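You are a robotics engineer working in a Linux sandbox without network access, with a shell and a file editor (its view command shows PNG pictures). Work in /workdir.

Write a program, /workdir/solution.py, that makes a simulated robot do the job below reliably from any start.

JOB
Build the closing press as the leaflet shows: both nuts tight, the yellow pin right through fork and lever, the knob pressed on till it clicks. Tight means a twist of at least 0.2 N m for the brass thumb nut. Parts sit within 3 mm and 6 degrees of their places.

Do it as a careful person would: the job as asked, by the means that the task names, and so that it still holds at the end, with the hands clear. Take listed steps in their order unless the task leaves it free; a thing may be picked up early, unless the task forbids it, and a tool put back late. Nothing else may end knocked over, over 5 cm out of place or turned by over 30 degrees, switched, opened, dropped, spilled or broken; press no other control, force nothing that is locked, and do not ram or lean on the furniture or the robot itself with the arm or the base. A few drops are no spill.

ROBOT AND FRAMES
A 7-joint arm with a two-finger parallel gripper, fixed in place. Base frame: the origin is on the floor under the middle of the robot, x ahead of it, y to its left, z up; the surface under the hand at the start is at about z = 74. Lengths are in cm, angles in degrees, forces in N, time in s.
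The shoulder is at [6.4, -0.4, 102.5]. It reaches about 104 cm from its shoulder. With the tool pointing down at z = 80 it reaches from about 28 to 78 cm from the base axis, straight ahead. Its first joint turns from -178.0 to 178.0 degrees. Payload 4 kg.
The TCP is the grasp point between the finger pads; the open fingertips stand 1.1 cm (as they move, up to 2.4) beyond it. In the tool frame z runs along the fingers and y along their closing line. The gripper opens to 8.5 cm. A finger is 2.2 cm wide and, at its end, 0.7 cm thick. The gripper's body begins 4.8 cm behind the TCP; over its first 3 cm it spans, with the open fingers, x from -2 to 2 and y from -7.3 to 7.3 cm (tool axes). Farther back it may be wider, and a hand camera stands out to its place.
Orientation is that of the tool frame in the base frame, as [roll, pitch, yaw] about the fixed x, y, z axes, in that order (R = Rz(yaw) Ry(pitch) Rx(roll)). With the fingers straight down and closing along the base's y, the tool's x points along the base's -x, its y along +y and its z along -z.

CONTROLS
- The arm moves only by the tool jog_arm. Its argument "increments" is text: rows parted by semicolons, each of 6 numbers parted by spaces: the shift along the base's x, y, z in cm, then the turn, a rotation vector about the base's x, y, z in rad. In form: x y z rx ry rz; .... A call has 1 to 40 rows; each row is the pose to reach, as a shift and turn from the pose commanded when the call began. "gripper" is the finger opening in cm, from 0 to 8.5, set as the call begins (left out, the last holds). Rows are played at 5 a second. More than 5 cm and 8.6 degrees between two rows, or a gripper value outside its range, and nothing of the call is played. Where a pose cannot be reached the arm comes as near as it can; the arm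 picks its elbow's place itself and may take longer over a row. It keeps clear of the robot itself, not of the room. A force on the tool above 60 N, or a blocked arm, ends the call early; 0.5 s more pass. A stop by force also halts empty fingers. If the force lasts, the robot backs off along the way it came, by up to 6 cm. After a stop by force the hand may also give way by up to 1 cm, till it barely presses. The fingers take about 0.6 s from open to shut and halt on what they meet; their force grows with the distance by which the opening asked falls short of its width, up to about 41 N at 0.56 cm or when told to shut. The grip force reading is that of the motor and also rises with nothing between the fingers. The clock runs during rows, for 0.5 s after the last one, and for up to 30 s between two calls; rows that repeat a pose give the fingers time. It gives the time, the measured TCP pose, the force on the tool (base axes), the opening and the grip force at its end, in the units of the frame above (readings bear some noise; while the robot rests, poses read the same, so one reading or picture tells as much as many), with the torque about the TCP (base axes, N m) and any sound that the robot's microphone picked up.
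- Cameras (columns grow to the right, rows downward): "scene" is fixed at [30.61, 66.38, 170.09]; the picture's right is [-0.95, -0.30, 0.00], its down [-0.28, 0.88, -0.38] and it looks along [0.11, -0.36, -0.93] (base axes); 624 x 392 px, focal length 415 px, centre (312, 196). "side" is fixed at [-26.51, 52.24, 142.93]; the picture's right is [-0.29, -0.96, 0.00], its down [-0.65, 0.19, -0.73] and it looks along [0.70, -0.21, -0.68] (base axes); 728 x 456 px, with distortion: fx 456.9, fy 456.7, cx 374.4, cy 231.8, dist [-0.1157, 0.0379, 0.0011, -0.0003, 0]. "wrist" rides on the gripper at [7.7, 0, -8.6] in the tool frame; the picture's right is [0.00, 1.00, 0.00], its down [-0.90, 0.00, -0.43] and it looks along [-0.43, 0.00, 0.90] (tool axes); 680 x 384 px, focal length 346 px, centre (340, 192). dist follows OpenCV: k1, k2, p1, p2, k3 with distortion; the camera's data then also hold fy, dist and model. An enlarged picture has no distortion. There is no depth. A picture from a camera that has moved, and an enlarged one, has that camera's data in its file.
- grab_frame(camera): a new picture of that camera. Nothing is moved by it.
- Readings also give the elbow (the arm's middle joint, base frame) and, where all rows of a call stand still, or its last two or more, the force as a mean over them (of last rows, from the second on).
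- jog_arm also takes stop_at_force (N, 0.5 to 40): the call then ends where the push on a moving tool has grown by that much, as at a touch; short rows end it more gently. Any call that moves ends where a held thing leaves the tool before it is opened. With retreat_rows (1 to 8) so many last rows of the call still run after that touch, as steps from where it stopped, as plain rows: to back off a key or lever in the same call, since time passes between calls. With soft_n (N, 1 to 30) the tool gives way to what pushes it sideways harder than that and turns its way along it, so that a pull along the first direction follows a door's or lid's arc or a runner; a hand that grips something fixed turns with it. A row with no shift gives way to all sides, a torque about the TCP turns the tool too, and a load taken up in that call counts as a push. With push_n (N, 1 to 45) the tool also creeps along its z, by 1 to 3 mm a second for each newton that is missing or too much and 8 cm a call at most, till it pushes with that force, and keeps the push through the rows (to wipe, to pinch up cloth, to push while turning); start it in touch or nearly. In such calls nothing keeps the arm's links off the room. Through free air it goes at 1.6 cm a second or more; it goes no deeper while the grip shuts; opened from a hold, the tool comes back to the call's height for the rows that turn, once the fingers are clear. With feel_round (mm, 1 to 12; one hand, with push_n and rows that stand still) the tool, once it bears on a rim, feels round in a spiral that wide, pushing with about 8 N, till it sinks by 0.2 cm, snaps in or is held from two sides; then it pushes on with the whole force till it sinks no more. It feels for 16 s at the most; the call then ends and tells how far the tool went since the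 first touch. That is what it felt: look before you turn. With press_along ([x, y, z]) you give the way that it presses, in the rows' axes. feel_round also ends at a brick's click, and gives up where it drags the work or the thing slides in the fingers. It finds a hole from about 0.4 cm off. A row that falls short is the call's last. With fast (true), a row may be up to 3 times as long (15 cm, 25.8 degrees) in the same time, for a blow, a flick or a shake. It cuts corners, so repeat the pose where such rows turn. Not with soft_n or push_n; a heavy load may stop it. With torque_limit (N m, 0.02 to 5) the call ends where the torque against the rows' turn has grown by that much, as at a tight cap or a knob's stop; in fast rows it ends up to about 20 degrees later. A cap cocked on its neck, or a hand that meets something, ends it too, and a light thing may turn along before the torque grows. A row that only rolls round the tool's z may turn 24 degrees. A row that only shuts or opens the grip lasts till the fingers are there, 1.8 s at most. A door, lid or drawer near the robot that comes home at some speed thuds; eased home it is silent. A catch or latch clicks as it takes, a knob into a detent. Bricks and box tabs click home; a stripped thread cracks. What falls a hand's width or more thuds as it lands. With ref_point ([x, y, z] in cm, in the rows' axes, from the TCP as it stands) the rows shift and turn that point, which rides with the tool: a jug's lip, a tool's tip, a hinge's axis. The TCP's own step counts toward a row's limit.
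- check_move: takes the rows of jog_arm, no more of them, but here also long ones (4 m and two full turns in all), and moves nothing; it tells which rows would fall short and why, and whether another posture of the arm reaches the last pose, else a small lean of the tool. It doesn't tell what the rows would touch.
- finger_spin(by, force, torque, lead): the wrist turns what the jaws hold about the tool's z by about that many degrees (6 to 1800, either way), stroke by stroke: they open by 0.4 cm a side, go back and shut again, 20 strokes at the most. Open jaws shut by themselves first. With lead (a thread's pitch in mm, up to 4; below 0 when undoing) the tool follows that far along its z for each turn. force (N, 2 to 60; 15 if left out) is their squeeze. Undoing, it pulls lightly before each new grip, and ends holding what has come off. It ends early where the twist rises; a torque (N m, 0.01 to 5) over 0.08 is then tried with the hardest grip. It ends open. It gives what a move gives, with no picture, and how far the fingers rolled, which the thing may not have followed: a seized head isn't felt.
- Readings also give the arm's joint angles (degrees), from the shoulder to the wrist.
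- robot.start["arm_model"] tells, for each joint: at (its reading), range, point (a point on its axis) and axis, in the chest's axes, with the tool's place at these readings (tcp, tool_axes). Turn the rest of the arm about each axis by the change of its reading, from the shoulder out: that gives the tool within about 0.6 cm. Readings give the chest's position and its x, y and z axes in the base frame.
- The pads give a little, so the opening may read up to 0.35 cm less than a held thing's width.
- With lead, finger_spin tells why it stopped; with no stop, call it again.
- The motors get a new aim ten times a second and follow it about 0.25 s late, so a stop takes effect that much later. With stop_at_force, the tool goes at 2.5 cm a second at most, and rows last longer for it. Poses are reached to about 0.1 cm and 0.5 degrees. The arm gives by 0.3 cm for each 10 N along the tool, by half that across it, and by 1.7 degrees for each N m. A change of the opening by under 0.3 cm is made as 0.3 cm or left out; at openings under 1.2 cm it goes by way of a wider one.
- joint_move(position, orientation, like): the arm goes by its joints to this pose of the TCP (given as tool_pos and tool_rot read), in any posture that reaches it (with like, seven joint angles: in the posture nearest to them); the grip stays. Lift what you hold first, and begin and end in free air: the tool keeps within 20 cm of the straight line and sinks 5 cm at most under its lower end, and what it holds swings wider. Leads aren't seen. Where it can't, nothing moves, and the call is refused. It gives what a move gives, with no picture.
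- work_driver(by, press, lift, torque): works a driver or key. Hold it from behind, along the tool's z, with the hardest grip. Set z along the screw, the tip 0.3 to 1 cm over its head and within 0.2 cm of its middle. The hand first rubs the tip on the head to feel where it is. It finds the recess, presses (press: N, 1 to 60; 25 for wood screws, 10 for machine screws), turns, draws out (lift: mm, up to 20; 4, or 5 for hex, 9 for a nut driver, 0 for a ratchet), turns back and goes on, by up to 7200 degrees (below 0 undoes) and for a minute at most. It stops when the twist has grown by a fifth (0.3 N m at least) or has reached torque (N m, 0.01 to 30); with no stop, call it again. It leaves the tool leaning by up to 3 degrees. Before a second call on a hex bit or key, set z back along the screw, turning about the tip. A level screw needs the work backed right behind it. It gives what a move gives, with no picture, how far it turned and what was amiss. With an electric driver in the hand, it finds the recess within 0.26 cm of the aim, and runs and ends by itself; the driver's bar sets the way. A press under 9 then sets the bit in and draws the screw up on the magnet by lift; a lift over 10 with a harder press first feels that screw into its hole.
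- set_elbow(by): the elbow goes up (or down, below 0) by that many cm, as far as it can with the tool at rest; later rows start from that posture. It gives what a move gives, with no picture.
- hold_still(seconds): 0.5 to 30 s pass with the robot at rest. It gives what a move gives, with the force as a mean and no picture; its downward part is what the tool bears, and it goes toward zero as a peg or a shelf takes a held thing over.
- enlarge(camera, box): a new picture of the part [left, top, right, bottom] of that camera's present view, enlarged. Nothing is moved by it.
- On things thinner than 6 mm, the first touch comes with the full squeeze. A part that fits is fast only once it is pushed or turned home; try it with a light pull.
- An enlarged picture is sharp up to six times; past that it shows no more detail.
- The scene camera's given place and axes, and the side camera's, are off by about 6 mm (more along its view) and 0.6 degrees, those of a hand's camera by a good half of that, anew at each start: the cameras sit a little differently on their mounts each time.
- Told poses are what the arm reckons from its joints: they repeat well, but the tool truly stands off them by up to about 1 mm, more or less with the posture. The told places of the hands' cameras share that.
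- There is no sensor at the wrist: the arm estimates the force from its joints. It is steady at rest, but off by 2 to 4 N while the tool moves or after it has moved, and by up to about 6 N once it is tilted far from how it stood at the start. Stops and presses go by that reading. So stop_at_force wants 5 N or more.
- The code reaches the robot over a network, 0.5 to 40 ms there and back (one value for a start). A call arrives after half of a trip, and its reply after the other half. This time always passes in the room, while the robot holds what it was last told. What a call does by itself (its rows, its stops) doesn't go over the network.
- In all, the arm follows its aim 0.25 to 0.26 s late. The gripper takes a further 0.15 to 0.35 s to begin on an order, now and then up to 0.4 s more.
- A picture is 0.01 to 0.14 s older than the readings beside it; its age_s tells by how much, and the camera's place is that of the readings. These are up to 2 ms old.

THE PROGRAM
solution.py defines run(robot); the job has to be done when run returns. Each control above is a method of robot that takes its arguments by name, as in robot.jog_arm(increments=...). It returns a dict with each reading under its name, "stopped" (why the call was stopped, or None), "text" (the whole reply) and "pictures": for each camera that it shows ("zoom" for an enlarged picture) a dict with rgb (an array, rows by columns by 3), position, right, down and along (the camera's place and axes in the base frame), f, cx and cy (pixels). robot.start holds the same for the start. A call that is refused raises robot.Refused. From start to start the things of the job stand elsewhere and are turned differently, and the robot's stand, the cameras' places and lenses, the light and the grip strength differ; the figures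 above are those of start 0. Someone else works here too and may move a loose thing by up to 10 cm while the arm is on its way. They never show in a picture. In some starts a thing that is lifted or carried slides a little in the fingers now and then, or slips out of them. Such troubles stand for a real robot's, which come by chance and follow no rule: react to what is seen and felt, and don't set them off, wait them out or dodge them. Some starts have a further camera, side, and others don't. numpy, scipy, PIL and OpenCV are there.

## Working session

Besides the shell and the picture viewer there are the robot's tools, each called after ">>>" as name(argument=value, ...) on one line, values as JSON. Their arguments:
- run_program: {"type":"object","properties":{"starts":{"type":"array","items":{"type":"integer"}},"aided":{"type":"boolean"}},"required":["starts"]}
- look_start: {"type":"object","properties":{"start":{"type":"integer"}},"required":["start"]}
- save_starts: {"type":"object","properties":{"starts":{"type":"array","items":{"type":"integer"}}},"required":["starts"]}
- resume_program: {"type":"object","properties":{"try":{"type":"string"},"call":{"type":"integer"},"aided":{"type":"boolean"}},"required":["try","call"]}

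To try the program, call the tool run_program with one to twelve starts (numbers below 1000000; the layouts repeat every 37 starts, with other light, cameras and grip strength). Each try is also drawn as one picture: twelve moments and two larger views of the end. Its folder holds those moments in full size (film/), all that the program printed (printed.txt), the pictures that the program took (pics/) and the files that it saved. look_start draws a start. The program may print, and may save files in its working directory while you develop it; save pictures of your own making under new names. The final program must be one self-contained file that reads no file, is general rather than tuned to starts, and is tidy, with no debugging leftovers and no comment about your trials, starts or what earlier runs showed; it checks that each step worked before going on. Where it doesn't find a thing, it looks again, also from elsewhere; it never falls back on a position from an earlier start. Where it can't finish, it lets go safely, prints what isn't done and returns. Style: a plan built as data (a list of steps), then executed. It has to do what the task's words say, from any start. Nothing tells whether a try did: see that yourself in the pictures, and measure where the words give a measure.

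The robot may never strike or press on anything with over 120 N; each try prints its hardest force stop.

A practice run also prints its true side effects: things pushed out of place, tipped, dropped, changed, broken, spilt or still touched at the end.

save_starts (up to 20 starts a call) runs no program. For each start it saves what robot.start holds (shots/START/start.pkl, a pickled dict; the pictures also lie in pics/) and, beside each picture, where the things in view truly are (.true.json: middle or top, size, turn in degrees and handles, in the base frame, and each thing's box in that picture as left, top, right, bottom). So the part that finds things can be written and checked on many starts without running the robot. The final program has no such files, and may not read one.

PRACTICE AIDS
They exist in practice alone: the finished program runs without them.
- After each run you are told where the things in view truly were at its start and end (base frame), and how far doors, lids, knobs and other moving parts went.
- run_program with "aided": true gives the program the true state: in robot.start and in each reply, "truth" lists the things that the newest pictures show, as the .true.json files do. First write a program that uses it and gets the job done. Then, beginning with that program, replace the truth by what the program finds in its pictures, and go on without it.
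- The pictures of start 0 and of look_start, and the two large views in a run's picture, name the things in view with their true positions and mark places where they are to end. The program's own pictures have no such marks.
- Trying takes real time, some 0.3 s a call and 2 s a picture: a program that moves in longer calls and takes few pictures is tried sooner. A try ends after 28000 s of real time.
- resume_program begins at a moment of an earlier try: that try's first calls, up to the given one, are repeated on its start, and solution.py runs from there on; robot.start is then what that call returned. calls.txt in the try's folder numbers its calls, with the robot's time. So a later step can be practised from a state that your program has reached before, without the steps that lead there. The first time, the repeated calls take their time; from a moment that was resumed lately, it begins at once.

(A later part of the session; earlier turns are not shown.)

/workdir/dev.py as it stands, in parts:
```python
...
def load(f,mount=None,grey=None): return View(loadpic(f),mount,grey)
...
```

```bash
cd /workdir && sed -n 400,562p runs/040_start1014/calls.txt | tr '\n' ';' | sed 's/ s / /g'; echo; ls runs/040_start1014/pics | grep png | sed -n 125,175p | tr '\n' ' '; cat mont.py; wc -l src/*
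```

```text
400 1047.5 jog_arm;401 1049.2 jog_arm;402 1050.1 jog_arm;403 1050.1 enlarge;404 1055.0 jog_arm;405 1055.0 enlarge;406 1055.2 enlarge;407 1055.9 jog_arm;408 1057.0 jog_arm;409 1062.5 jog_arm;410 1064.1 jog_arm;411 1065.2 jog_arm;412 1069.9 jog_arm;413 1069.9 enlarge;414 1073.2 jog_arm;415 1074.6 set_elbow;416 1074.6 enlarge;417 1077.7 jog_arm;418 1077.8 enlarge;419 1080.7 jog_arm;420 1080.7 enlarge;421 1083.6 jog_arm;422 1085.6 set_elbow;423 1085.6 enlarge;424 1092.4 jog_arm;425 1092.4 enlarge;426 1093.2 jog_arm;427 1095.6 jog_arm;428 1097.3 jog_arm;429 1098.2 jog_arm;430 1098.2 enlarge;431 1103.5 jog_arm;432 1103.5 enlarge;433 1103.7 enlarge;434 1104.5 jog_arm;435 1105.6 jog_arm;436 1110.7 jog_arm;437 1112.4 jog_arm;438 1113.5 jog_arm;439 1118.3 jog_arm;440 1118.3 enlarge;441 1121.6 jog_arm;442 1123.2 set_elbow;443 1123.2 enlarge;444 1125.8 jog_arm;445 1125.8 enlarge;446 1128.7 jog_arm;447 1128.7 enlarge;448 1131.7 jog_arm;449 1131.7 enlarge;450 1148.2 jog_arm;451 1148.2 enlarge;452 1149.1 jog_arm;453 1151.0 jog_arm;454 1152.7 jog_arm;455 1153.6 jog_arm;456 1153.6 enlarge;457 1157.6 jog_arm;458 1157.6 enlarge;459 1157.8 enlarge;460 1158.5 jog_arm;461 1159.7 jog_arm;462 1165.4 jog_arm;463 1167.1 jog_arm;464 1168.2 jog_arm;465 1171.9 jog_arm;466 1171.9 enlarge;467 1174.8 jog_arm;468 1176.4 set_elbow;469 1176.4 enlarge;470 1182.5 jog_arm;471 1182.5 enlarge;472 1183.3 jog_arm;473 1186.4 jog_arm;474 1188.2 jog_arm;475 1190.5 jog_arm;476 1190.5 enlarge;477 1193.4 jog_arm;478 1195.6 set_elbow;479 1195.6 enlarge;480 1198.2 jog_arm;481 1198.2 enlarge;482 1201.2 jog_arm;483 1201.2 enlarge;484 1204.1 jog_arm;485 1204.1 enlarge;486 1208.6 jog_arm;487 1208.6 enlarge;488 1209.4 jog_arm;489 1211.5 jog_arm;490 1213.2 jog_arm;491 1214.1 jog_arm;492 1214.1 enlarge;493 1216.6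 jog_arm;494 1218.3 jog_arm;495 1219.5 jog_arm;496 1222.5 jog_arm;497 1222.5 enlarge;498 1226.1 jog_arm;499 1226.1 enlarge;500 1228.6 jog_arm;501 1228.6 enlarge;502 1231.6 jog_arm;503 1231.6 enlarge;504 1234.5 jog_arm;505 1235.8 set_elbow;506 1235.8 enlarge;507 1242.8 jog_arm;508 1242.8 enlarge;509 1243.7 jog_arm;510 1245.8 jog_arm;511 1247.5 jog_arm;512 1248.4 jog_arm;513 1248.4 enlarge;514 1252.5 jog_arm;515 1252.5 enlarge;516 1252.6 enlarge;517 1253.3 jog_arm;518 1254.5 jog_arm;519 1256.5 jog_arm;520 1273.6 jog_arm;521 1275.7 jog_arm;522 1292.8 jog_arm;523 1294.1 jog_arm;524 1310.9 jog_arm;525 1311.8 jog_arm;526 1314.3 jog_arm;527 1315.4 jog_arm;528 1320.2 jog_arm;529 1320.2 enlarge;530 1323.8 jog_arm;531 1323.8 enlarge;532 1326.4 jog_arm;533 1326.4 enlarge;534 1329.3 jog_arm;535 1329.3 enlarge;536 1332.3 jog_arm;537 1332.3 enlarge;538 1334.5 jog_arm;539 1334.5 enlarge;540 1337.5 jog_arm;541 1337.5 enlarge;542 1340.4 jog_arm;543 1341.6 set_elbow;544 1341.6 enlarge;545 1352.2 jog_arm;546 1352.2 enlarge;547 1353.0 jog_arm;548 1356.0 jog_arm;549 1356.9 jog_arm;550 1361.4 jog_arm;551 1362.5 jog_arm;552 1366.5 jog_arm;553 1367.9 set_elbow;554 1367.9 enlarge;555 1370.8 jog_arm;556 1370.9 enlarge;557 1373.8 jog_arm;558 1373.8 enlarge;559 1384.6 jog_arm;560 1384.6 enlarge;561 1385.4 jog_arm;562 1388.3 jog_arm;
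443_zoom.png 446_zoom.png 448_zoom.png 453_zoom.png 455_zoom.png 456_zoom.png 463_zoom.png 466_zoom.png 468_zoom.png 470_zoom.png 473_zoom.png 476_zoom.png 481_zoom.png 483_zoom.png 484_zoom.png 491_zoom.png 494_zoom.png 496_zoom.png 498_zoom.png 500_zoom.png 502_zoom.png 508_zoom.png 510_zoom.png 511_zoom.png 518_zoom.png 521_zoom.png 523_zoom.png 528_zoom.png 531_zoom.png 533_zoom.png 535_zoom.png 537_zoom.png 539_zoom.png 545_zoom.png 550_zoom.png 552_zoom.png 554_zoom.png 556_zoom.png 559_zoom.png 561_zoom.png 566_zoom.png 568_zoom.png 569_zoom.png 583_zoom.png 585_zoom.png 587_zoom.png 589_zoom.png 591_zoom.png 593_zoom.png 595_zoom.png 598_zoom.png import sys,cv2,numpy as np
def mont(files,cols,out,scale=1,labels=None):
    ims=[cv2.imread(f) if isinstance(f,str) else f for f in files]
    h=max(i.shape[0] for i in ims);w=max(i.shape[1] for i in ims)
    rows=(len(ims)+cols-1)//cols
    M=np.zeros((rows*h,cols*w,3),np.uint8)
    for k,i in enumerate(ims):
        i=i.copy()
        if labels: cv2.putText(i,str(labels[k]),(4,16),0,0.55,(0,255,255),1)
        M[k//cols*h:k//cols*h+i.shape[0],k%cols*w:k%cols*w+i.shape[1]]=i
    if scale!=1: M=cv2.resize(M,None,fx=scale,fy=scale,interpolation=cv2.INTER_AREA if scale<1 else cv2.INTER_CUBIC)
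    cv2.imwrite(out,M)
if __name__=='__main__':
    mont(sys.argv[4:],int(sys.argv[2]),sys.argv[1],float(sys.argv[3]),[f.split('/')[-1] for f in sys.argv[4:]])
  240 src/10_geom.py
  135 src/20_models.py
  239 src/30_vision.py
   75 src/35_spot.py
  218 src/40_hand.py
  309 src/50_bench.py
  155 src/60_grip.py
  442 src/70_build.py
 1813 total
```

```bash
cd /workdir && cat src/70_build.py
```

```text
# ---------------------------------------------------------------- building

PITCH = 1.25  # mm, the posts' thread
SPIN_TWISTS = [0.3] * 6 + [0.26] * 4  # N m asked of a nut, spin by spin: less where the pads slip on it
MOST_TWIST = 0.55
ATTEMPTS = 12
AWKWARD = 65  # the cost, at one end of a carry, above which a grip is better avoided
TOUCH, FIRM = 7, 12  # N: where a guarded move ends, in free air and in a fit


def variants(part, seat, round_step=15):
    """The poses in which the part fills its seat equally well."""
    return [seat @ pose(turn=turn * Z) for turn in np.arange(0, 360, 360 / part.fold if part.fold else round_step)]


def sits_at(found, seated, play):
    off = np.linalg.norm(middle_of(found) - middle_of(seated))
    return off < 0.25 + 0.1 * play and gap(found.pose, seated.pose)[1] < 5


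def assembled(frame, steps):
    """The base and the parts of these steps, each in its place."""
    things = [Thing(BASE, frame)]
    for step in steps:
        host = next(thing for thing in things if thing.part is step.host)
        things.append(Thing(step.part, host.pose @ step.seat))
    return things


class Builder:
    """Carries out a plan.

    held: the part in the fingers, with its pose in the tool frame.
    shunned: where the camera stood in grips that came to nothing; the next grip has to keep it elsewhere.
    hemmed_in: how often the fingers have found no room at the part since their last grip.
    """

    def __init__(self, robot, plan):
        self.hand = Hand(robot)
        self.bench = Bench(self.hand)
        self.plan, self.shifted_for = plan, set()
        self.held, self.taken_from = None, None
        self.shunned, self.hemmed_in = deque(maxlen=2), 0

    @property
    def table(self):
        return self.bench.frame[2, 3]

    @property
    def steps_left(self):
        return self.plan[max(len(self.bench.built) - 1, 0):]

    def press_before(self, step):
        return assembled(self.bench.frame, itertools.takewhile(lambda other: other is not step, self.plan))

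    def host(self, step):
        return next(thing for thing in self.press_before(step) if thing.part is step.host)

    def carried(self):
        return Thing(self.held.part, self.hand.tool @ self.held.pose)

    def in_the_way(self, but=None):
        """What may hide things from the hand's camera."""
        things = [thing for thing in self.bench.built if thing.part is not but]
        return [self.hand.fingers(), *(body_of(thing) for thing in things)]

    # ---- fetching

    def prepare(self):
        """Finds the base and the parts, and moves those away that the growing press would wall in."""
        bench = self.bench
        bench.find_base()
        views = bench.survey([step.part for step in self.plan])
        for part, step in {step.part: step for step in self.plan}.items():
            for thing in [t for t in bench.loose if t.part is part and gap(t.pose, bench.frame)[0] < 17]:
                self.keep_in_reach(step, thing, bench.obstacles(views, thing))

    def keep_in_reach(self, step, thing, around):
        """Shifts a part till it can be gripped with the press built up to its step."""
        press = self.press_before(step)
        for _ in range(4):
            if lifting_cost(thing, np.vstack([around, skin_of(press), shade_of(press)]), self.table) < AWKWARD:
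                return
            try:
                self.bench.hint = thing
                if self.shift(step, *self.find(step.part)):
                    return
            except Trouble:
                self.recover()
            thing, around = self.find(step.part)

    def find(self, part):
        thing, around = self.bench.find(part, [step.part for step in self.steps_left])
        if self.hemmed_in > 1:
            around = self.bench.firm_only(around, thing)
        return thing, np.vstack([around, *self.shunned])

    def grip_for_seat(self, step, thing, around):
        host, press = self.host(step).pose, skin_of(self.press_before(step))

        def seat_effort(tool, width):
            sight = 0 if step.camera is None else 15 * (1 - tool[:3, 0] @ host[:3, :3] @ step.camera)
            return effort(shifted(tool, step.drop * Z), width, press, self.table) + sight

        return best_grip(thing, around, variants(step.part, host @ step.seat), seat_effort, self.table)

    def fetch(self, step):
        """Ends with the part in the fingers, held so that it can go in. Gives its seat, in the host's frame."""
        for _ in range(5):
            thing, around = self.find(step.part)
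            grip = self.grip_for_seat(step, thing, around)
            if grip and (grip.cost < 2 * AWKWARD or step.name in self.shifted_for):
                self.take(thing, grip)
                return inv(self.host(step).pose) @ grip.seat
            self.shift(step, thing, around)
        raise Trouble(f'the {step.part.name} cannot be gripped for its seat')

    def shift(self, step, thing, around):
        """Rolls an awkward part upright, carries it to a free place or drags it. Tells whether it was carried."""
        self.shifted_for.add(step.name)
        if path := best_roll(thing, around, self.table):
            self.roll(thing, path)
            return False
        if lifting_cost(thing, around, self.table) < np.inf:
            for place, there in self.bench.clearings(thing.part):
                if grip := self.grip_for_clearing(step, thing, around, place, there):
                    self.take(thing, grip)
                    self.set_down(grip.seat)
                    return True
        self.drag(thing, around)
        return False

    def grip_for_clearing(self, step, thing, around, place, there):
        """A grip that lays the part on a free place: as near to its usual rest as can be, and ready to be taken on."""
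        part, nearer = thing.part, []

        def seat_effort(tool, width):
            return effort(shifted(tool, 0.1 * Z), width, there, self.table) + abs(twist_and_lean(tool)[1][1])

        def grip_for(places, lying=thing, beside=around):
            seats = [seat for at in places for seat in variants(part, at, 180)]
            return best_grip(lying, beside, seats, seat_effort, self.table) if seats else None

        def is_ready(laid):
            return (self.grip_for_seat(step, laid, there) or best_roll(laid, there, self.table)
                    or grip_for(nearer, laid, there))

        for rest in sorted(part.rests + part.tips, key=lambda rest: off_usual(part, rest)):
            places = [place @ pose(turn=yaw * Z) @ rest for yaw in range(0, 360, 30)]
            places = [at for at in places if clearance(apply(at, part.skin), there).min() > 0.7]
            grip = grip_for(places)
            if grip and (part.fold or not on_end(rest)):
                grip = grip_for([at for at in places if is_ready(Thing(part, at))]) or grip
            if grip:
                return grip
            nearer += places
        return None

    def hover(self, thing, tool, width):
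        """Goes over a tool pose at the thing and looks once more. Gives the pose, put right for what it sees."""
        hand, part = self.hand, thing.part
        rise = (min(skin_of([thing])[:, 2].max() - lowest(tool, width), 3) + 1.8) * Z
        hand.travel(shifted(tool, rise), gripper=width and width + PLAY)
        view, others = hand.close_up(skin_of([thing]), 1.2), self.in_the_way()
        turn = 0 if on_end(thing.pose) and not part.fold else 2
        fit = better(*(fit_body([view], body_of(thing), spread, others, pivot=pose(middle_of(thing)))
                       for spread in ((0.15, 0.15, 0, 0, 0, turn), (0.45, 0.45, 0.1, 0, 0, 2 * turn))), part)
        if fit.score + min(colour_share([view], Body(part.solids, fit.pose), others), 0.35) < 0.68:
            raise Trouble(f'the {part.name} is no longer where it was')
        tool = fit.pose @ inv(thing.pose) @ tool
        hand.move(shifted(tool, rise))
        return tool

    def drag(self, thing, around):
        """Slides a part over the table with the shut fingers pressed on its top."""
        hand, bench = self.hand, self.bench
        bench.loose = [other for other in bench.loose if other is not thing] + [thing]
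        way = best_drag(thing, around, self.table)
        if not way:
            self.hemmed_in += 1
            raise Trouble(f'the fingers have no room at the {thing.part.name}')
        tool, shift = self.hover(thing, way[0], 0), way[1]
        hand.move(shifted(tool, -0.5 * Z), step=0.2, stop_at_force=TOUCH)
        hand.move(shifted(hand.aim, -0.35 * Z), step=0.2)
        hand.move(shifted(hand.aim, shift), step=0.25, stop_at_force=FIRM)
        bench.hint = bench.loose[-1] = Thing(thing.part, shifted(thing.pose, (hand.tool - tool)[:3, 3] * (X + Y)))
        self.let_go()

    def pinch(self, thing, tool, width):
        """Shuts the fingers on the thing. Gives the tool pose, put right for where the thing was last seen."""
        self.shunned.append(apply(tool @ WRIST_CAMERA, -Z))
        hand, tool = self.hand, self.hover(thing, tool, width)
        if not hand.move(tool, step=0.5, stop_at_force=TOUCH):
            raise Trouble(f'the fingers met something on the way to the {thing.part.name}')
        hand.grip(0)
        if not -0.45 < hand.opening - width < 0.2:
            hand.grip(width + PLAY)
            raise Trouble(f'the fingers missed the {thing.part.name}')
        self.bench.loose = [other for other in self.bench.loose if other is not thing]
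        self.shunned, self.hemmed_in = deque(maxlen=2), 0
        return tool

    def roll(self, thing, path):
        hand, width = self.hand, thing.part.handle[2]
        error = self.pinch(thing, path[0], width) @ inv(path[0])
        self.bench.hint = Thing(thing.part, error @ path[-1] @ inv(path[0]) @ thing.pose)
        hand.jog([error @ p for a, b in zip(path, path[1:]) for p in (blend(a, b, 0.5), b)])
        hand.grip(width + PLAY)
        self.let_go(-hand.aim[:3, 2])

    def take(self, thing, grip):
        hand, tool = self.hand, self.pinch(thing, grip.tool, grip.width)
        self.held, self.taken_from = Thing(thing.part, grip.in_hand), tool @ grip.in_hand
        hand.holding, hand.sounds = hand.opening, ''
        hand.move(shifted(hand.aim, 1.5 * Z), step=0.8)
        self.check_hold((0.15, 0.04, 0.04, 1.5, 0.8, 1))

    def check_hold(self, expected=(0.02, 0.02, 0.02, 0.3, 0.3, 0.3)):
        """Measures how the part sits in the fingers."""
        hand, part = self.hand, self.held.part
        body = body_of(self.carried())
        view = hand.close_up(body.skin())
        pivot = hand.tool @ pose((fingertip(hand.holding) - PAD_POINT) * Z)
        fits = (fit_body([view], body, spread, self.in_the_way(), pivot=pivot)
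                for spread in (expected, (0.4, 0.04, 0.4, 5, 10, 3)))
        self.held = Thing(part, inv(hand.tool) @ better(*fits, part).pose)

    def set_down(self, at):
        hand, part = self.hand, self.held.part
        hand.travel(shifted(at @ inv(self.held.pose), 2.5 * Z))
        self.check_hold()
        tool = at @ inv(self.held.pose)
        hand.move(shifted(tool, 1.2 * Z))
        hand.move(shifted(tool, -0.05 * Z), step=0.2, stop_at_force=TOUCH)
        self.bench.hint = Thing(part, at)
        self.bench.loose.append(self.bench.hint)
        self.let_go(-tool[:3, 2])

    def let_go(self, way=Z):
        """Opens the fingers if they hold something, and draws them away."""
        hand = self.hand
        width, self.held, hand.holding = hand.holding, None, None
        if width:
            hand.grip(min(width + PLAY, WIDE_OPEN))
        hand.move(shifted(hand.aim, 2.5 * way), step=1)

    def recover(self):
        """Gets the hand empty and free after a mishap."""
        if self.held and not self.hand.has_lost_hold():
            with contextlib.suppress(Trouble):
                return self.set_down(self.taken_from)
        if self.held:
            part, at = self.held.part, middle_of(self.carried())
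            self.bench.hint = Thing(part, pose([*at[:2], self.table]) @ part.rests[0])
        self.let_go()

    # ---- fitting

    def host_in(self, view, step, slack, others):
        """The host's pose as that view shows it, past these other bodies."""
        host, spread = self.host(step), (slack, slack, slack, step.play / 2, 0, 0.4 + step.play)
        fit = fit_body([view], body_of(host), spread, others, pivot=host.pose)
        return fit.pose if fit.score > 0.5 else host.pose

    def sight_host(self, step, thing):
        """The host's pose as the hand's camera sees it from here, past the thing that is being fitted."""
        view = self.hand.close_up(body_of(self.host(step)).skin())
        return self.host_in(view, step, 0.1, [*self.in_the_way(but=step.host), body_of(thing)])

    def line_up(self, step, seat):
        """Brings the part just short of where it enters. Gives the tool pose that has it home, and the way out."""
        hand, host = self.hand, self.host(step).pose
        out = (host @ seat)[:3, 2]
        hand.reach(shifted(host @ seat @ inv(self.held.pose), (step.entry + 1.2) * out))
        self.check_hold()
        home = self.sight_host(step, self.carried()) @ seat @ inv(self.held.pose)
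        hand.move(shifted(home, (step.entry + 0.8) * out))
        hand.move(shifted(home, (step.entry + 0.3) * out), step=0.25, stop_at_force=TOUCH)
        return home, out

    def advance(self, home, out, until, force=TOUCH, step=0.12):
        """Goes along the axis, at the most till `until` is left. Gives what is left to go."""
        hand = self.hand
        hand.move(shifted(hand.aim, (until - (hand.aim - home)[:3, 3] @ out) * out), step=step, stop_at_force=force)
        return (hand.tool - home)[:3, 3] @ out

    def work_in(self, home, out, until):
        """Goes in till `until` is left, feeling its way where the part catches. Gives what is left to go."""
        left = self.advance(home, out, until - 0.15)
        for _ in range(3):
            if left < until + 0.15:
                break
            self.hand.bear(-out, 8, 5, feel_round=3)
            left = self.advance(home, out, until - 0.15, FIRM)
        return left

    def insert(self, step, seat):
        """Slides the held part in and lets go of it. Where it sticks, it is drawn back and lined up anew."""
        for _ in range(3):
            home, out = self.line_up(step, seat)
            if self.work_in(home, out, step.drop) < step.drop + 0.4:
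                return self.let_go()
            if self.advance(home, out, step.entry + 1.2, 2 * FIRM, 0.3) < step.entry:
                self.let_go()
                break
        raise Trouble(f'the {step.part.name} sticks')

    def come_to(self, step, seat, height, width, clear):
        """Brings the empty hand upright to `clear` short of a point on the seated part's axis, that far from its foot.

        Gives the tool pose that has the point between pads of that width, and the way out.
        """
        hand, host = self.hand, self.host(step).pose
        out = (host @ seat)[:3, 2]
        tools = [pinching(apply(host @ seat, height * Z), side * host[:3, 1], width) for side in SIDES]
        tool = min(tools, key=lambda tool: abs(twist_and_lean(tool)[0] - 20))
        hand.reach(shifted(tool, clear * out), gripper=width and width + PLAY)
        home = self.sight_host(step, Thing(step.part, host @ seat)) @ inv(host) @ tool
        hand.move(shifted(home, clear * out))
        return home, out

    def screw_tight(self, step, seat, short):
        """Spins the nut down. It is tight when the twist asked for has come twice, with hard strokes in between."""
        hand, reached = self.hand, 0
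        home, out = self.come_to(step, seat, 1.25, 2.65, 3.5)
        left = self.advance(home, out, max(short - 0.1, 0), step=0.5)
        for twist in SPIN_TWISTS:
            reply = hand.call('finger_spin', by=800, lead=PITCH, torque=twist)
            left = max(left - reply['fingers rolled'] / 3600 * PITCH, 0)
            hand.unwind(shifted(home, left * out))
            if reply['stopped'] and 'twist' not in reply['stopped']:
                raise Trouble(f"the nut would not turn ({reply['stopped']})")
            reached += bool(reply['stopped'])
            if reached == 2:
                return self.let_go()
            if reached:
                self.wring()
        raise Trouble('the nut does not come tight')

    def wring(self):
        """Turns the nut between the open fingers by a few slow strokes, hard gripped."""
        hand, start, opening = self.hand, self.hand.aim, self.hand.opening
        for _ in range(3):
            hand.grip(0)
            hand.jog([start @ pose(turn=angle * Z) for angle in range(3, 28, 3)], torque_limit=MOST_TWIST)
            hand.grip(opening)
            hand.move(start)

    def push_home(self, step, seat, short):
        home, out = self.come_to(step, seat, 4.9, 0, short + 1.5)
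        left = self.advance(home, out, -1, 15, 0.2)
        self.advance(home, out, left + 0.6, 2 * FIRM, 0.3)

    def press_on(self, step, seat, short):
        home, out = self.come_to(step, seat, 3.3, 0, short + 2.3)
        for force in (22, 30, 38):
            self.advance(home, out, -3, force, 0.15)
            self.advance(home, out, 1.2, 40, 0.3)
            if 'snap' in self.hand.sounds or 'click' in self.hand.sounds:
                return
        raise Trouble('the knob has not clicked')

    def inspect(self, step, seat):
        """Looks at the seat from two sides. Gives the part as it sits there or short of there, or None."""
        bench, host = self.bench, self.host(step)
        seated = Thing(step.part, host.pose @ seat)
        side = np.sign(self.hand.reply['joint angles'][6]) or 1
        views = [bench.look(middle_of(seated), side * 70, 26, 30 * s * X - 28 * Y, gripper=WIDE_OPEN) for s in SIDES]
        others = [body_of(thing) for thing in (seated, *bench.built) if thing.part is not step.host]
        for view in views:
            view.pose = host.pose @ inv(self.host_in(view, step, 0.2, others)) @ view.pose
        best, others = Fit(None, 0.5, 0), [body_of(thing) for thing in bench.built]
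        for short in np.arange(0, step.entry + 0.5, 0.8):
            at = seated.pose @ pose(short * Z)
            fit = fit_body(views, Body(step.part.solids, at), (0.15, 0.15, 0.4, 3, 3, 3 * bool(step.part.fold)),
                           others, pivot=at @ pose(step.part.middle))
            if fit.score > best.score + 0.05 and colour_share(views, Body(step.part.solids, fit.pose), others) > 0.25:
                best = fit
            if best.score > 0.75:
                break
        return Thing(step.part, best.pose) if best.count else None

    def do(self, step):
        """Carries a step through, going back as far as a mishap makes it needful."""
        seat, secured = None, False
        for _ in range(ATTEMPTS):
            try:
                if seat is None:
                    seat = self.fetch(step)
                    self.insert(step, seat)
                seated, found = Thing(step.part, self.host(step).pose @ seat), self.inspect(step, seat)
                if found and step.secure and not secured:
                    step.secure(self, step, seat, (found.pose - seated.pose)[:3, 3] @ seated.pose[:3, 2])
                    secured, found = True, self.inspect(step, seat)
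                if found and sits_at(found, seated, step.play):
                    self.bench.hint = None
                    return self.bench.built.append(seated)
                secured = False
                if not (found and step.secure):
                    seat, self.bench.hint = None, found or self.bench.hint or seated
            except (Trouble, self.hand.robot.Refused):
                self.recover()
        raise GiveUp(f'the {step.part.name} does not go into its place')


# seat: the part's pose in the frame of its host; entry: how far it travels from where it enters to its seat;
# drop: how far short of its seat it is let go; secure: what the empty hand does to it then;
# camera: the side, in the host's frame, from which the seat shows best; play: degrees that the host can turn.
Step = namedtuple('Step', 'name part host seat entry drop secure camera play', defaults=(0, None, None, 0))

PLAN = [
    Step('die into the pocket', DIE, BASE, pose((0, 0, 0.8)), 0.8),
    Step('left spring', SPRING, BASE, pose((-POST_X, 0, PLATE)), 11.1, drop=1.6),
    Step('right spring', SPRING, BASE, pose((POST_X, 0, PLATE)), 11.1, drop=1.6),
    Step('ram bar onto the posts', RAM, BASE, pose((0, 0, 6.1)), 6.6),
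    Step('punch into the ram bar', PUNCH, RAM, pose((0, 0, -1.4)), 2.8, drop=0.3),
    Step('left spacer', SPACER, BASE, pose((-POST_X, 0, 7.5)), 5.2),
    Step('right spacer', SPACER, BASE, pose((POST_X, 0, 7.5)), 5.2),
    Step('bridge onto the posts', BRIDGE, BASE, pose((0, 0, 9.6)), 3.1),
    Step('left thumb nut', NUT, BASE, pose((-POST_X, 0, 11)), 1.7, drop=0.85, secure=Builder.screw_tight),
    Step('right thumb nut', NUT, BASE, pose((POST_X, 0, 11)), 1.7, drop=0.85, secure=Builder.screw_tight),
    Step('push rod into the bridge', ROD, BRIDGE, pose((0, 0, -1.1)), 2.5),
    Step('lever into the fork', LEVER, BRIDGE, pose((0, 4, 2.8)), 2.2, camera=Y),
    Step('pin through fork and lever', PIN, BRIDGE, pose((-1.2, 4, 3.8), 90 * Y), 2.6,
         secure=Builder.push_home, camera=X),
    Step('knob onto the lever', KNOB, LEVER, pose((0, -10.85, 1.4)), 1.3,
         drop=0.5, secure=Builder.press_on, camera=Y, play=2),
]


def run(robot):
    builder = Builder(robot, PLAN)
    try:
        builder.prepare()
        for step in PLAN:
            builder.do(step)
    except (GiveUp, Trouble, robot.Refused) as reason:
        print(f'Stopped: {reason}. Not done:', ', '.join(step.name for step in builder.steps_left))
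        with contextlib.suppress(Trouble, robot.Refused):
            builder.recover()
    with contextlib.suppress(Trouble, robot.Refused):
        builder.hand.unfold()
```

```bash
cd /workdir && P=runs/040_start1014/pics; python3 mont.py v/a.png 4 0.47 $P/{554,556,559,561,566,568,569,583,585,587,589,591,593,595,598,600}_zoom.png; python3 -c "
import cv2;print(cv2.imread('v/a.png').shape)"
```

```text
(722, 1278, 3)
```

View /workdir/v/a.png

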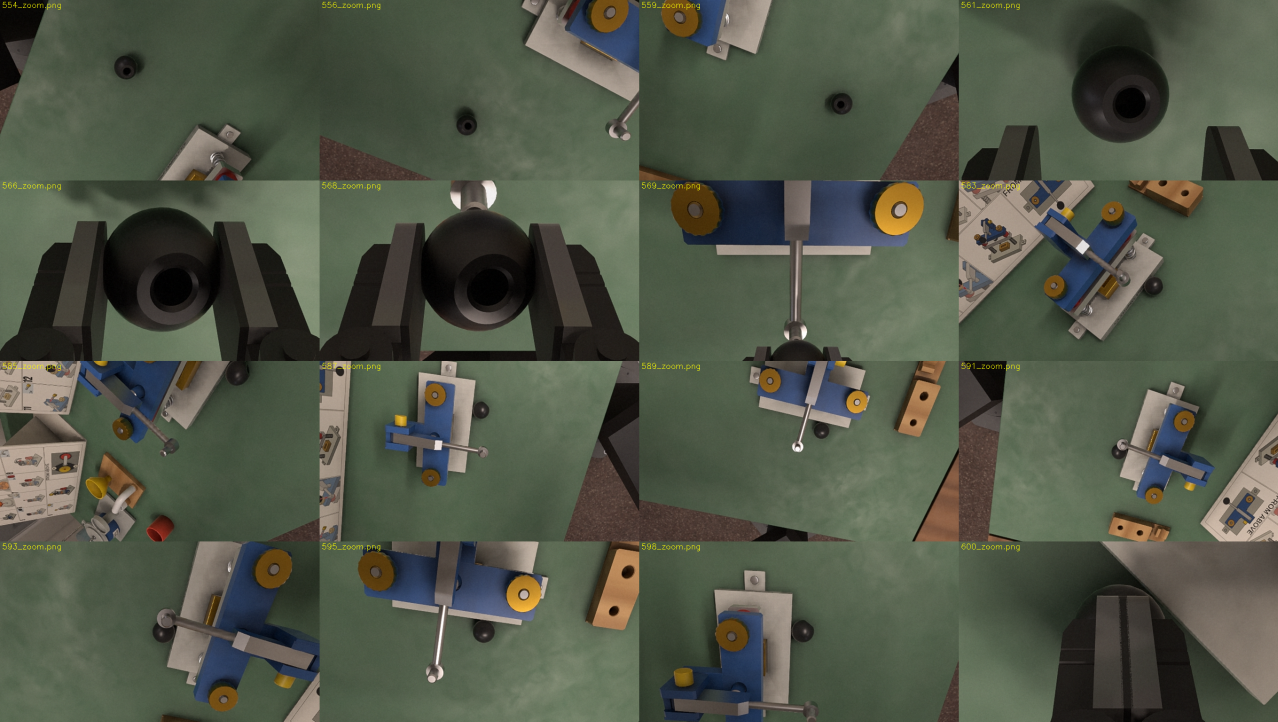

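```bash
cd /workdir && P=runs/040_start1014/pics; python3 mont.py v/a.png 4 0.47 $P/{523,528,531,533,535,537,539,545,550,552}_zoom.png $(ls $P/*.png | head -6); ls $P | grep png | head -40 | tr '\n' ' '; grep -n -A6 "^KNOB" src/20_models.py; python3 - <<'E'
import json
for n in (15,):
    for t in json.load(open(f'shots/{n}/pics/000_scene.true.json')) if True else []:
        print(t if not isinstance(t,dict) else {k:t[k] for k in t if k!='box'})
E
```

```text
000_scene.png 000_side.png 000_wrist.png 004_zoom.png 006_zoom.png 009_zoom.png 011_zoom.png 014_zoom.png 018_zoom.png 020_zoom.png 021_zoom.png 024_zoom.png 026_zoom.png 028_zoom.png 031_zoom.png 033_zoom.png 036_zoom.png 039_zoom.png 041_zoom.png 044_zoom.png 046_zoom.png 048_zoom.png 051_zoom.png 054_zoom.png 056_zoom.png 059_zoom.png 061_zoom.png 067_zoom.png 070_zoom.png 071_zoom.png 079_zoom.png 083_zoom.png 085_zoom.png 088_zoom.png 090_zoom.png 093_zoom.png 098_zoom.png 101_zoom.png 102_zoom.png 114_zoom.png 127:KNOB = Part('knob', [
128-    ball(1.4, (0, 0, 1.1), 'black')],
129-    0, [((0, 0, 1.25), Y, 2.78)])
130-RACK = Part('rack', [
131-    slab(2.02, (-6.2, 2.06), (0, 2.3), 0.15, 'wood'), box(2.02, (2.06, 6.24), (0, 0.45), 'wood'),
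132-    box((-1.81, 0.23), (3.43, 5.88), (0.45, 1.77), 'wood'),
133-    drum(0.54, (0, 2.3), at=(0, -4.18), hole=True), drum(0.64, (0, 2.3), hole=True)],
time_s
things
```

View /workdir/v/a.png

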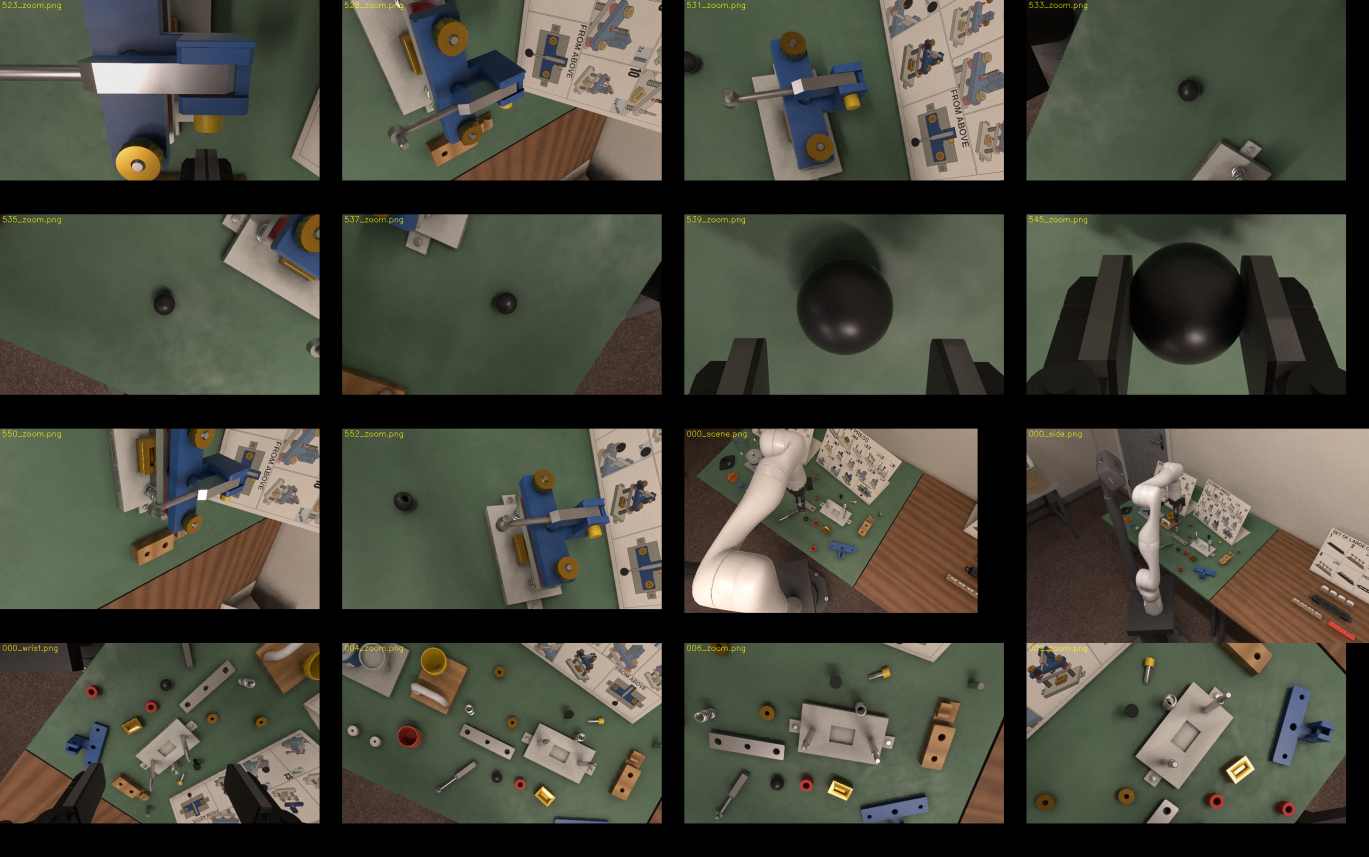

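```bash
cd /workdir; cp /tmp/solution_040.py keep_solution_040.py.txt; cat src/10_geom.py src/20_models.py
```

```text
"""Builds the closing press.

Every part is a small solid model whose outline is fitted to pictures of the hand's camera: on the table, in the
fingers and in its seat. PLAN, at the end, lists the steps. Lengths are in cm, angles in degrees, forces in N.
"""
import contextlib
import itertools
from collections import deque, namedtuple

import cv2
import numpy as np
from scipy import ndimage
from scipy.spatial import KDTree
from scipy.spatial.transform import Rotation

# ---------------------------------------------------------------- poses

X, Y, Z = np.eye(3)


def pose(at=(0, 0, 0), turn=(0, 0, 0)):
    """4x4 pose from a place (cm) and a rotation vector (degrees)."""
    m = np.eye(4)
    m[:3, :3] = Rotation.from_rotvec(np.array(turn, float), degrees=True).as_matrix()
    m[:3, 3] = at
    return m


def inv(m):
    out = np.eye(4)
    out[:3, :3] = m[:3, :3].T
    out[:3, 3] = -m[:3, :3].T @ m[:3, 3]
    return out


def apply(m, points):
    return np.asarray(points, float) @ m[:3, :3].T + m[:3, 3]


def shifted(m, by):
    return pose(by) @ m


def turn_of(m):
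    return Rotation.from_matrix(m[:3, :3]).as_rotvec(degrees=True)


def turned(m, turn, about=None):
    """The pose turned by a rotation vector (degrees) about its own origin, or about a point."""
    about = m[:3, 3] if about is None else np.asarray(about, float)
    return pose(about, turn) @ pose(-about) @ m


def blend(a, b, share):
    return shifted(turned(a, share * turn_of(b @ inv(a))), share * (b - a)[:3, 3])


def gap(a, b):
    """Distance (cm) and angle (degrees) between two poses."""
    return np.linalg.norm((a - b)[:3, 3]), np.linalg.norm(turn_of(a @ inv(b)))


def yaw_of(m):
    return np.degrees(np.arctan2(m[1, 0], m[0, 0]))


def on_end(m):
    """Whether the pose's z points about straight up or down."""
    return abs(m[2, 2]) > 0.95


def wrap(angle, period=360):
    return (angle + period / 2) % period - period / 2


def unit(v):
    return v / (np.linalg.norm(v, axis=-1, keepdims=True) + 1e-12)


def angle_between(a, b):
    return np.degrees(np.arccos(np.clip(unit(a) @ unit(b), -1, 1)))


# ---------------------------------------------------------------- shapes

class Solid:
    """A convex piece of a shape: what lies behind all `faces` and within `radius` of `mid` over the `curved` axes.

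    A hole only adds its rims to the outline; a solid that is not drawn only hides and obstructs;
    one without rims runs smoothly into its neighbours; `coils` show as rings from the side.
    `error` is how far (cm) the real edges may lie off.
    """

    def __init__(self, corners, faces, lines=(), curved=(), colour=None,
                 hole=False, drawn=True, rims=True, coils=0, error=0.02):
        corners = np.array(corners, float)
        self.mid, self.half = (corners.max(0) + corners.min(0)) / 2, np.ptp(corners, axis=0) / 2
        self.faces = np.array(faces, float).reshape(-1, 3)
        self.levels = (corners @ self.faces.T).max(0)
        self.lines, self.curved = list(lines), list(curved)
        self.radius = self.half[self.curved[0]] if curved else 0.0
        self.colour, self.hole, self.drawn = colour, hole, drawn
        self.rims, self.coils, self.error = rims, coils, error

    def distance(self, points):
        q = points @ self.faces.T - self.levels
        if self.curved:
            q = np.c_[q, np.linalg.norm((points - self.mid)[:, self.curved], axis=1) - self.radius]
        return q.max(1)

    def skin(self, step=0.4):
        """Points spread over the surface."""
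        steps = [np.linspace(-h, h, int(2 * h / step) + 2) for h in self.half]
        points = np.stack(np.meshgrid(*steps), -1).reshape(-1, 3)
        if self.curved:
            out = np.linalg.norm(points[:, self.curved], axis=1, keepdims=True)
            points[:, self.curved] *= self.radius / np.maximum(out, self.radius)
        return self.mid + points[np.abs(self.distance(self.mid + points)) < 0.05]

    def entry(self, eye, rays, grow=0.0):
        """Where along each ray from the eye the solid begins (inf for a miss)."""
        rate = rays @ self.faces.T + 1e-12
        cut = (self.levels + grow - self.faces @ eye) / rate
        near = np.where(rate < 0, cut, 0).max(1, initial=0)
        far = np.where(rate > 0, cut, np.inf).min(1, initial=np.inf)
        if self.curved:
            d, c = rays[:, self.curved], (eye - self.mid)[self.curved]
            a, b = (d * d).sum(1) + 1e-12, d @ c
            disc = b * b - a * (c @ c - (self.radius + grow) ** 2)
            root = np.sqrt(np.maximum(disc, 0))
            near = np.maximum(near, (-b - root) / a)
            far = np.where(disc > 0, np.minimum(far, (-b + root) / a), -1)
        return np.where(near < far, near, np.inf)

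    def outline(self, eye, step):
        """Points and directions of the edges, with the contours that a curved face shows to the eye."""
        def shares(length):
            n = max(1, int(length / step))
            return (np.arange(n)[:, None] + 0.5) / n

        def line(a, b):
            t = shares(np.linalg.norm(b - a))
            return a + t * (b - a), np.tile(unit(b - a), (len(t), 1))

        def ring(centre, a, b, radius):
            t = 2 * np.pi * shares(max(2 * np.pi * radius, 12 * step))
            return centre + radius * (np.cos(t) * a + np.sin(t) * b), np.cos(t) * b - np.sin(t) * a

        out = [line(a, b) for a, b in self.lines]
        if self.curved:
            axes = np.eye(3)[self.curved]
            to_eye = (eye - self.mid) @ axes.T @ axes
            sine = min(self.radius / (np.linalg.norm(to_eye) + 1e-9), 1)
            centre = self.mid + unit(to_eye) * self.radius * sine
            radius = self.radius * np.sqrt(1 - sine ** 2)
            if len(axes) == 2:
                length = self.faces[0] * self.half
                side = radius * unit(np.cross(length, to_eye))
                for s in (-1, 1):
                    if self.rims:
                        out.append(ring(self.mid + s * length, *axes, self.radius))
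                    if not self.hole and sine < 1:
                        out.append(line(centre + s * side - length, centre + s * side + length))
                if abs(unit(eye - self.mid) @ self.faces[0]) < 0.45:
                    out += [ring(self.mid + s * length, *axes, self.radius)
                            for s in np.linspace(-1, 1, self.coils + 2)[1:-1]]
            else:
                a = unit(np.cross(to_eye, [0.6, 0.8, 0]))
                out.append(ring(centre, a, unit(np.cross(to_eye, a)), radius))
        return np.hstack([np.zeros((2, 0, 3)), *out])


def span_of(value):
    """A single number stands for the span from minus it to plus it."""
    return (-value, value) if np.isscalar(value) else tuple(sorted(value))


def prism(polygon, span, colour=None, axis=2, **kw):
    """A convex polygon over the other two axes, drawn out along `axis`."""
    along = np.eye(3)[axis]
    ring = np.insert(np.array(polygon, float), axis, 0, axis=1)
    sides = unit(np.cross(np.roll(ring, -1, 0) - ring, along))
    sides *= np.sign(((ring - ring.mean(0)) * sides).sum(1, keepdims=True))
    low, high = (ring + s * along for s in span_of(span))
    lines = [*zip(low, np.roll(low, -1, 0)), *zip(high, np.roll(high, -1, 0)), *zip(low, high)]
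    return Solid([*low, *high], [along, -along, *sides], lines, colour=colour, **kw)


def box(x, y, z, colour=None, **kw):
    (x0, x1), (y0, y1) = span_of(x), span_of(y)
    return prism([(x0, y0), (x1, y0), (x1, y1), (x0, y1)], z, colour, **kw)


def drum(radius, span, colour=None, at=(0, 0), axis=2, **kw):
    along = np.eye(3)[axis]
    corners = [np.insert(np.add(at, s * radius), axis, end) for s, end in zip((-1.0, 1.0), span_of(span))]
    return Solid(corners, [along, -along], curved=[i for i in range(3) if i != axis], colour=colour, **kw)


def bevelled(radius, span, colour=None, bevel=0.06, **kw):
    low, high = span
    return [drum(radius, (low + bevel, high - bevel), colour, **kw), drum(radius - bevel, span, colour, **kw)]


def ball(radius, at, colour=None):
    return Solid([np.add(at, -radius), np.add(at, radius)], [], curved=(0, 1, 2), colour=colour)


class Body(namedtuple('Body', 'solids pose')):
    """A shape (a list of solids) at a pose."""

    def distance(self, points):
        local = apply(inv(self.pose), points)
        return np.min([s.distance(local) for s in self.solids if not s.hole], axis=0)

    def skin(self):
        return apply(self.pose, np.vstack([s.skin() for s in self.solids if not s.hole]))

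    def hides(self, eye, points, grow):
        back = inv(self.pose)
        eye, points = apply(back, eye), apply(back, points)
        return np.min([s.entry(eye, points - eye, grow) for s in self.solids if not s.hole], axis=0) < 1

    def outline(self, eye, step):
        """The edge points (own frame) that the body itself leaves in sight, and their directions."""
        local_eye = apply(inv(self.pose), eye)
        points, tangents = [], []
        for solid in (s for s in self.solids if s.drawn):
            p, t = solid.outline(local_eye, step)
            keep = np.ones(len(p), bool)
            for other in self.solids:
                if other is not solid and not solid.hole and not other.hole:
                    keep &= other.distance(p) > 0.004
            points.append(p[keep])
            tangents.append(t[keep])
        points, tangents = np.vstack(points), np.vstack(tangents)
        seen = ~self.hides(eye, apply(self.pose, points), -0.012)
        return points[seen], tangents[seen]


# ---------------------------------------------------------------- the hand

WRIST_CAMERA = np.array([[0, -0.9026, -0.4305, 7.68], [1, 0, 0, 0], [0, -0.4305, 0.9026, -8.55], [0, 0, 0, 1]])
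PICTURE, FOCAL = np.array([680, 384]), 346
WIDE_OPEN = 8.5
PAD_POINT = 0.8  # a part is held this far behind the fingertips


def fingertip(opening):
    """How far the fingertips stand beyond the TCP."""
    return 2.39 - 0.985 * (5.715 - np.sqrt(5.715 ** 2 - (opening / 2 - 0.55) ** 2))


def pads(opening):
    tip, corner, solids = fingertip(opening), 0.52, []
    for side in (-1, 1):
        y = (side * (opening / 2 + 0.018), side * (opening / 2 + 0.678))
        solids += [box(1.1, y, (tip - 3.75, tip - corner)), box(1.1 - corner, y, (tip - corner, tip))]
        solids += [drum(corner, y, at=(s * (1.1 - corner), tip - corner), axis=1) for s in (-1, 1)]
    return solids


def hand_blocks(shut, opening):
    """The room that the hand takes between two openings: spans of x, |y| and z in the tool frame."""
    tip, inner, outer = fingertip(shut), shut / 2, opening / 2
    return np.array([
        [(-0.8, 0.8), (inner, outer + 0.7), (tip - 3.75, tip)],
        [(-1.1, 1.1), (inner, outer + 0.7), (tip - 3.75, tip - 0.3)],
        [(-0.7, 0.7), (inner, outer + 1.3), (tip - 4, tip - 0.5)],
        [(-1.9, 1.9), (inner, outer + 2.9), (-5, tip - 3.75)],
        [(-2, 2), (-1, outer + 3.2), (-6.3, -4.8)],
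        [(-2, 2), (-1, 5.6 + 0.4 * outer), (-10, -6.3)],
        [(-3.75, 3.75), (-1, 3.75), (-14, -8.3)],
        [(-5.5, -3.2), (-1, 1.6), (-12, -8.3)],
        [(6.7, 9.4), (-1, 1.4), (-13.5, -8.2)],
        [(-4.7, 7.6), (-1, 4.7), (-35, -13.5)]])


# ---------------------------------------------------------------- the kit

PLATE, SHOULDER, POST_TOP, POST_X = 1.6, 9.45, 12.68, 5.5
SIDES = (-1, 1)


def slab(x, y, z, corner, colour):
    """A bar with its upright edges chamfered."""
    (x0, x1), (y0, y1) = span_of(x), span_of(y)
    return prism([(x0, y0 + corner), (x0 + corner, y0), (x1 - corner, y0), (x1, y0 + corner),
                  (x1, y1 - corner), (x1 - corner, y1), (x0 + corner, y1), (x0, y1 - corner)], z, colour)


class Part:
    """A part of the kit, drawn upright with its foot at z = 0.

    fold: how often the shape repeats in a turn about its z (0: it is round); flip: its height, if either end may be up.
    holds: where it can be gripped, the best first: the point between the pads, the closing axis and the width there.
    turns: the ways in which it can lie on the table, the usual one first.
    tips: slanted ways to set it down, from which it falls into a better one.
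    handle: a hold that is too weak to carry it, but serves to roll it upright.
    """

    def __init__(self, name, solids, fold, holds=(), turns=(0 * Z,), tips=(), flip=None, handle=None):
        self.name, self.solids, self.fold, self.flip = name, solids, fold, flip
        self.holds, self.handle = holds, handle
        self.skin = np.vstack([solid.skin() for solid in solids if not solid.hole])
        self.middle = (self.skin.min(0) + self.skin.max(0)) / 2
        self.rests = [self.resting(pose(turn=turn)) if turn.any() else pose() for turn in turns]
        self.tips = [self.resting(pose(turn=turn)) for turn in tips]

    def resting(self, turn):
        return shifted(turn, -apply(turn, self.middle) * (X + Y) - apply(turn, self.skin)[:, 2].min() * Z)


BASE = Part('base', [
    box(7.8, 4.51, (0, PLATE), 'steel'),
    box(2.3, 1.6, (PLATE - 0.6, PLATE), hole=True, drawn=False),
    *(solid for s in SIDES for solid in (
        box((7.8 * s, 10 * s), 1.2, (0, 0.6), 'steel'),
        drum(0.59, (PLATE, SHOULDER), at=(POST_X * s, 0)),
        drum(0.4, (SHOULDER, POST_TOP - 0.15), at=(POST_X * s, 0), drawn=False),
        drum(0.29, (POST_TOP - 0.15, POST_TOP), at=(POST_X * s, 0))))],
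    2)
DIE = Part('die', [
    box(2.2, 1.5, (0, 2.2), 'brass'), box(1.25, 0.43, (1.7, 2.2), hole=True)],
    2, [((0, 0, 2), Y, 3), ((0, 0, 2), X, 4.4), ((0, 0, 1.1), Y, 3), ((0, 0, 1.1), X, 4.4)],
    [0 * Z, 90 * X, 90 * Y, 180 * X], [40 * X, 45 * Y, 115 * X])
SPRING = Part('spring', [
    drum(0.87, (0.25, 4.2), 'grey', coils=12, error=0.12), drum(0.69, (0.25, 4.2), hole=True)],
    0, [((0, 0, 3.7), Y, 1.76), ((0, 0, 2.5), Y, 1.76)], [0 * Z, 90 * Y], flip=4.45)
RAM = Part('ram bar', [
    slab(7, 1.5, (0, 1.4), 0.2, 'steel'), drum(0.6, (0, 1.4), hole=True),
    *(drum(0.72, (0, 1.4), at=(POST_X * s, 0), hole=True) for s in SIDES)],
    2, [*(((x, 0, 1), Y, 3) for x in (0, -2, 2)), *(((0, s, 0.7), Z, 1.4) for s in SIDES)],
    [0 * Z, 90 * X], [45 * X, 135 * X], flip=1.4)
PUNCH = Part('punch', [
    drum(0.5, (0.05, 2.8), 'black'), drum(1.0, (2.8, 3.73), 'black'), drum(0.93, (3.7, 3.8), 'black')],
    0, [((0, 0, 3.55), Y, 2), ((0, 0, 2.8), Y, 2), ((0, 0, 1.3), Y, 1), ((0, 0, 0.5), Y, 1), ((0, 0, 1.9), Z, 3.8)],
    [0 * Z, 80 * Y, 180 * Y], [120 * Y])
SPACER = Part('spacer', [
    *bevelled(1.3, (0, 2.1), 'red', 0.04), drum(0.745, (0, 2.1), hole=True)],
    0, [((0, 0, 1.3), Y, 2.6), ((0, 0, 2), Y, 2.6), ((0, 0, 1.05), Z, 2.1)], [0 * Z, 90 * Y], flip=2.1)
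BRIDGE = Part('bridge', [
    slab(7, (-2.1, 1.5), (0, 1.4), 0.2, 'blue'), box(1.5, (1.5, 5.6), (0, 1.4), 'blue'),
    box((-1.5, -0.655), (2.7, 5.6), (1.4, 5), 'blue'), box((0.655, 1.4), (2.7, 5.6), (1.4, 5), 'blue'),
    box(0.655, (5.05, 5.6), (1.4, 4.6), 'blue'), box(0.655, (3.8, 5.05), (1.4, 2.8), 'blue', drawn=False),
    drum(0.5, (0.9, 1.4), at=(4, 3.8), axis=0, hole=True),
    drum(0.73, (0, 1.4), hole=True), *(drum(0.53, (0, 1.4), at=(POST_X * s, 0), hole=True) for s in SIDES)],
    1, [((-0.05, 3.9, 3), X, 2.9), *(((3 * s, -0.3, 1), Y, 3.6) for s in SIDES)],
    [0 * Z, 143 * X, 90 * X, -90 * X], [45 * X])
NUT = Part('thumb nut', [
    drum(1.31, (0.5, 1.5), 'brass'), drum(0.8, (0, 0.5), 'brass'), drum(0.425, (0, 1.5), hole=True)],
    0, [((0, 0, 1.25), Y, 2.65), ((0, 0, 1.7), Y, 2.65), ((0, 0, 0.75), Z, 1.5)],
    [0 * Z, 45 * Y, 90 * Y, 180 * Y])
ROD = Part('push rod', [
    drum(0.597, (0.11, 3.79), 'steel'), drum(0.51, (0, 3.9), 'steel')],
    0, [((0, 0, 3.5), Y, 1.2), ((0, 0, 2), Y, 1.2), ((0, 0, 1.95), Z, 3.9)], [0 * Z, 90 * Y], flip=3.9)
LEVER = Part('lever', [
    prism([(-5.42, 0), (0.6, 0), (1, 0.4), (1, 1.6), (0.6, 2), (-4.62, 2), (-5.42, 1.5)], 0.6, 'steel', axis=0),
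    drum(0.29, (-10.3, -5.42), at=(0, 1.05), axis=1), drum(0.69, (0.63, 1.4), 'steel', at=(0, -10.85)),
    drum(0.31, (1.4, 2.7), at=(0, -10.85)), drum(0.55, 0.6, at=(0, 1), axis=0, hole=True)],
    1, [*(((0, y, 1.15), X, 1.2) for y in (-3.4, -4.6, -1.8)), ((0, -3.2, 1), Z, 2)],
    [0 * Z, 90 * Y, -90 * Y], handle=((0, -10.85, 2.55), Y, 0.62))
PIN = Part('pin', [
    *bevelled(0.7, (2.6, 3.8), 'brass'), drum(0.395, (0.4, 2.6), rims=False), drum(0.2, (-0.02, 0))],
    0, [*(((0, 0, z), Y, 1.4) for z in (4.05, 3.2, 2.3)), ((0, 0, 1.3), Y, 0.8), ((0, 0, 1.9), Z, 3.8)],
    [83 * Y, 115 * Y, 180 * Y])
KNOB = Part('knob', [
    ball(1.4, (0, 0, 1.1), 'black')],
    0, [((0, 0, 1.25), Y, 2.78)])
RACK = Part('rack', [
    slab(2.02, (-6.2, 2.06), (0, 2.3), 0.15, 'wood'), box(2.02, (2.06, 6.24), (0, 0.45), 'wood'),
    box((-1.81, 0.23), (3.43, 5.88), (0.45, 1.77), 'wood'),
    drum(0.54, (0, 2.3), at=(0, -4.18), hole=True), drum(0.64, (0, 2.3), hole=True)],
    1)
PLAINEST_FIRST = [BRIDGE, RACK, RAM, DIE, SPACER, NUT, KNOB, LEVER, PIN, PUNCH, ROD, SPRING]
```

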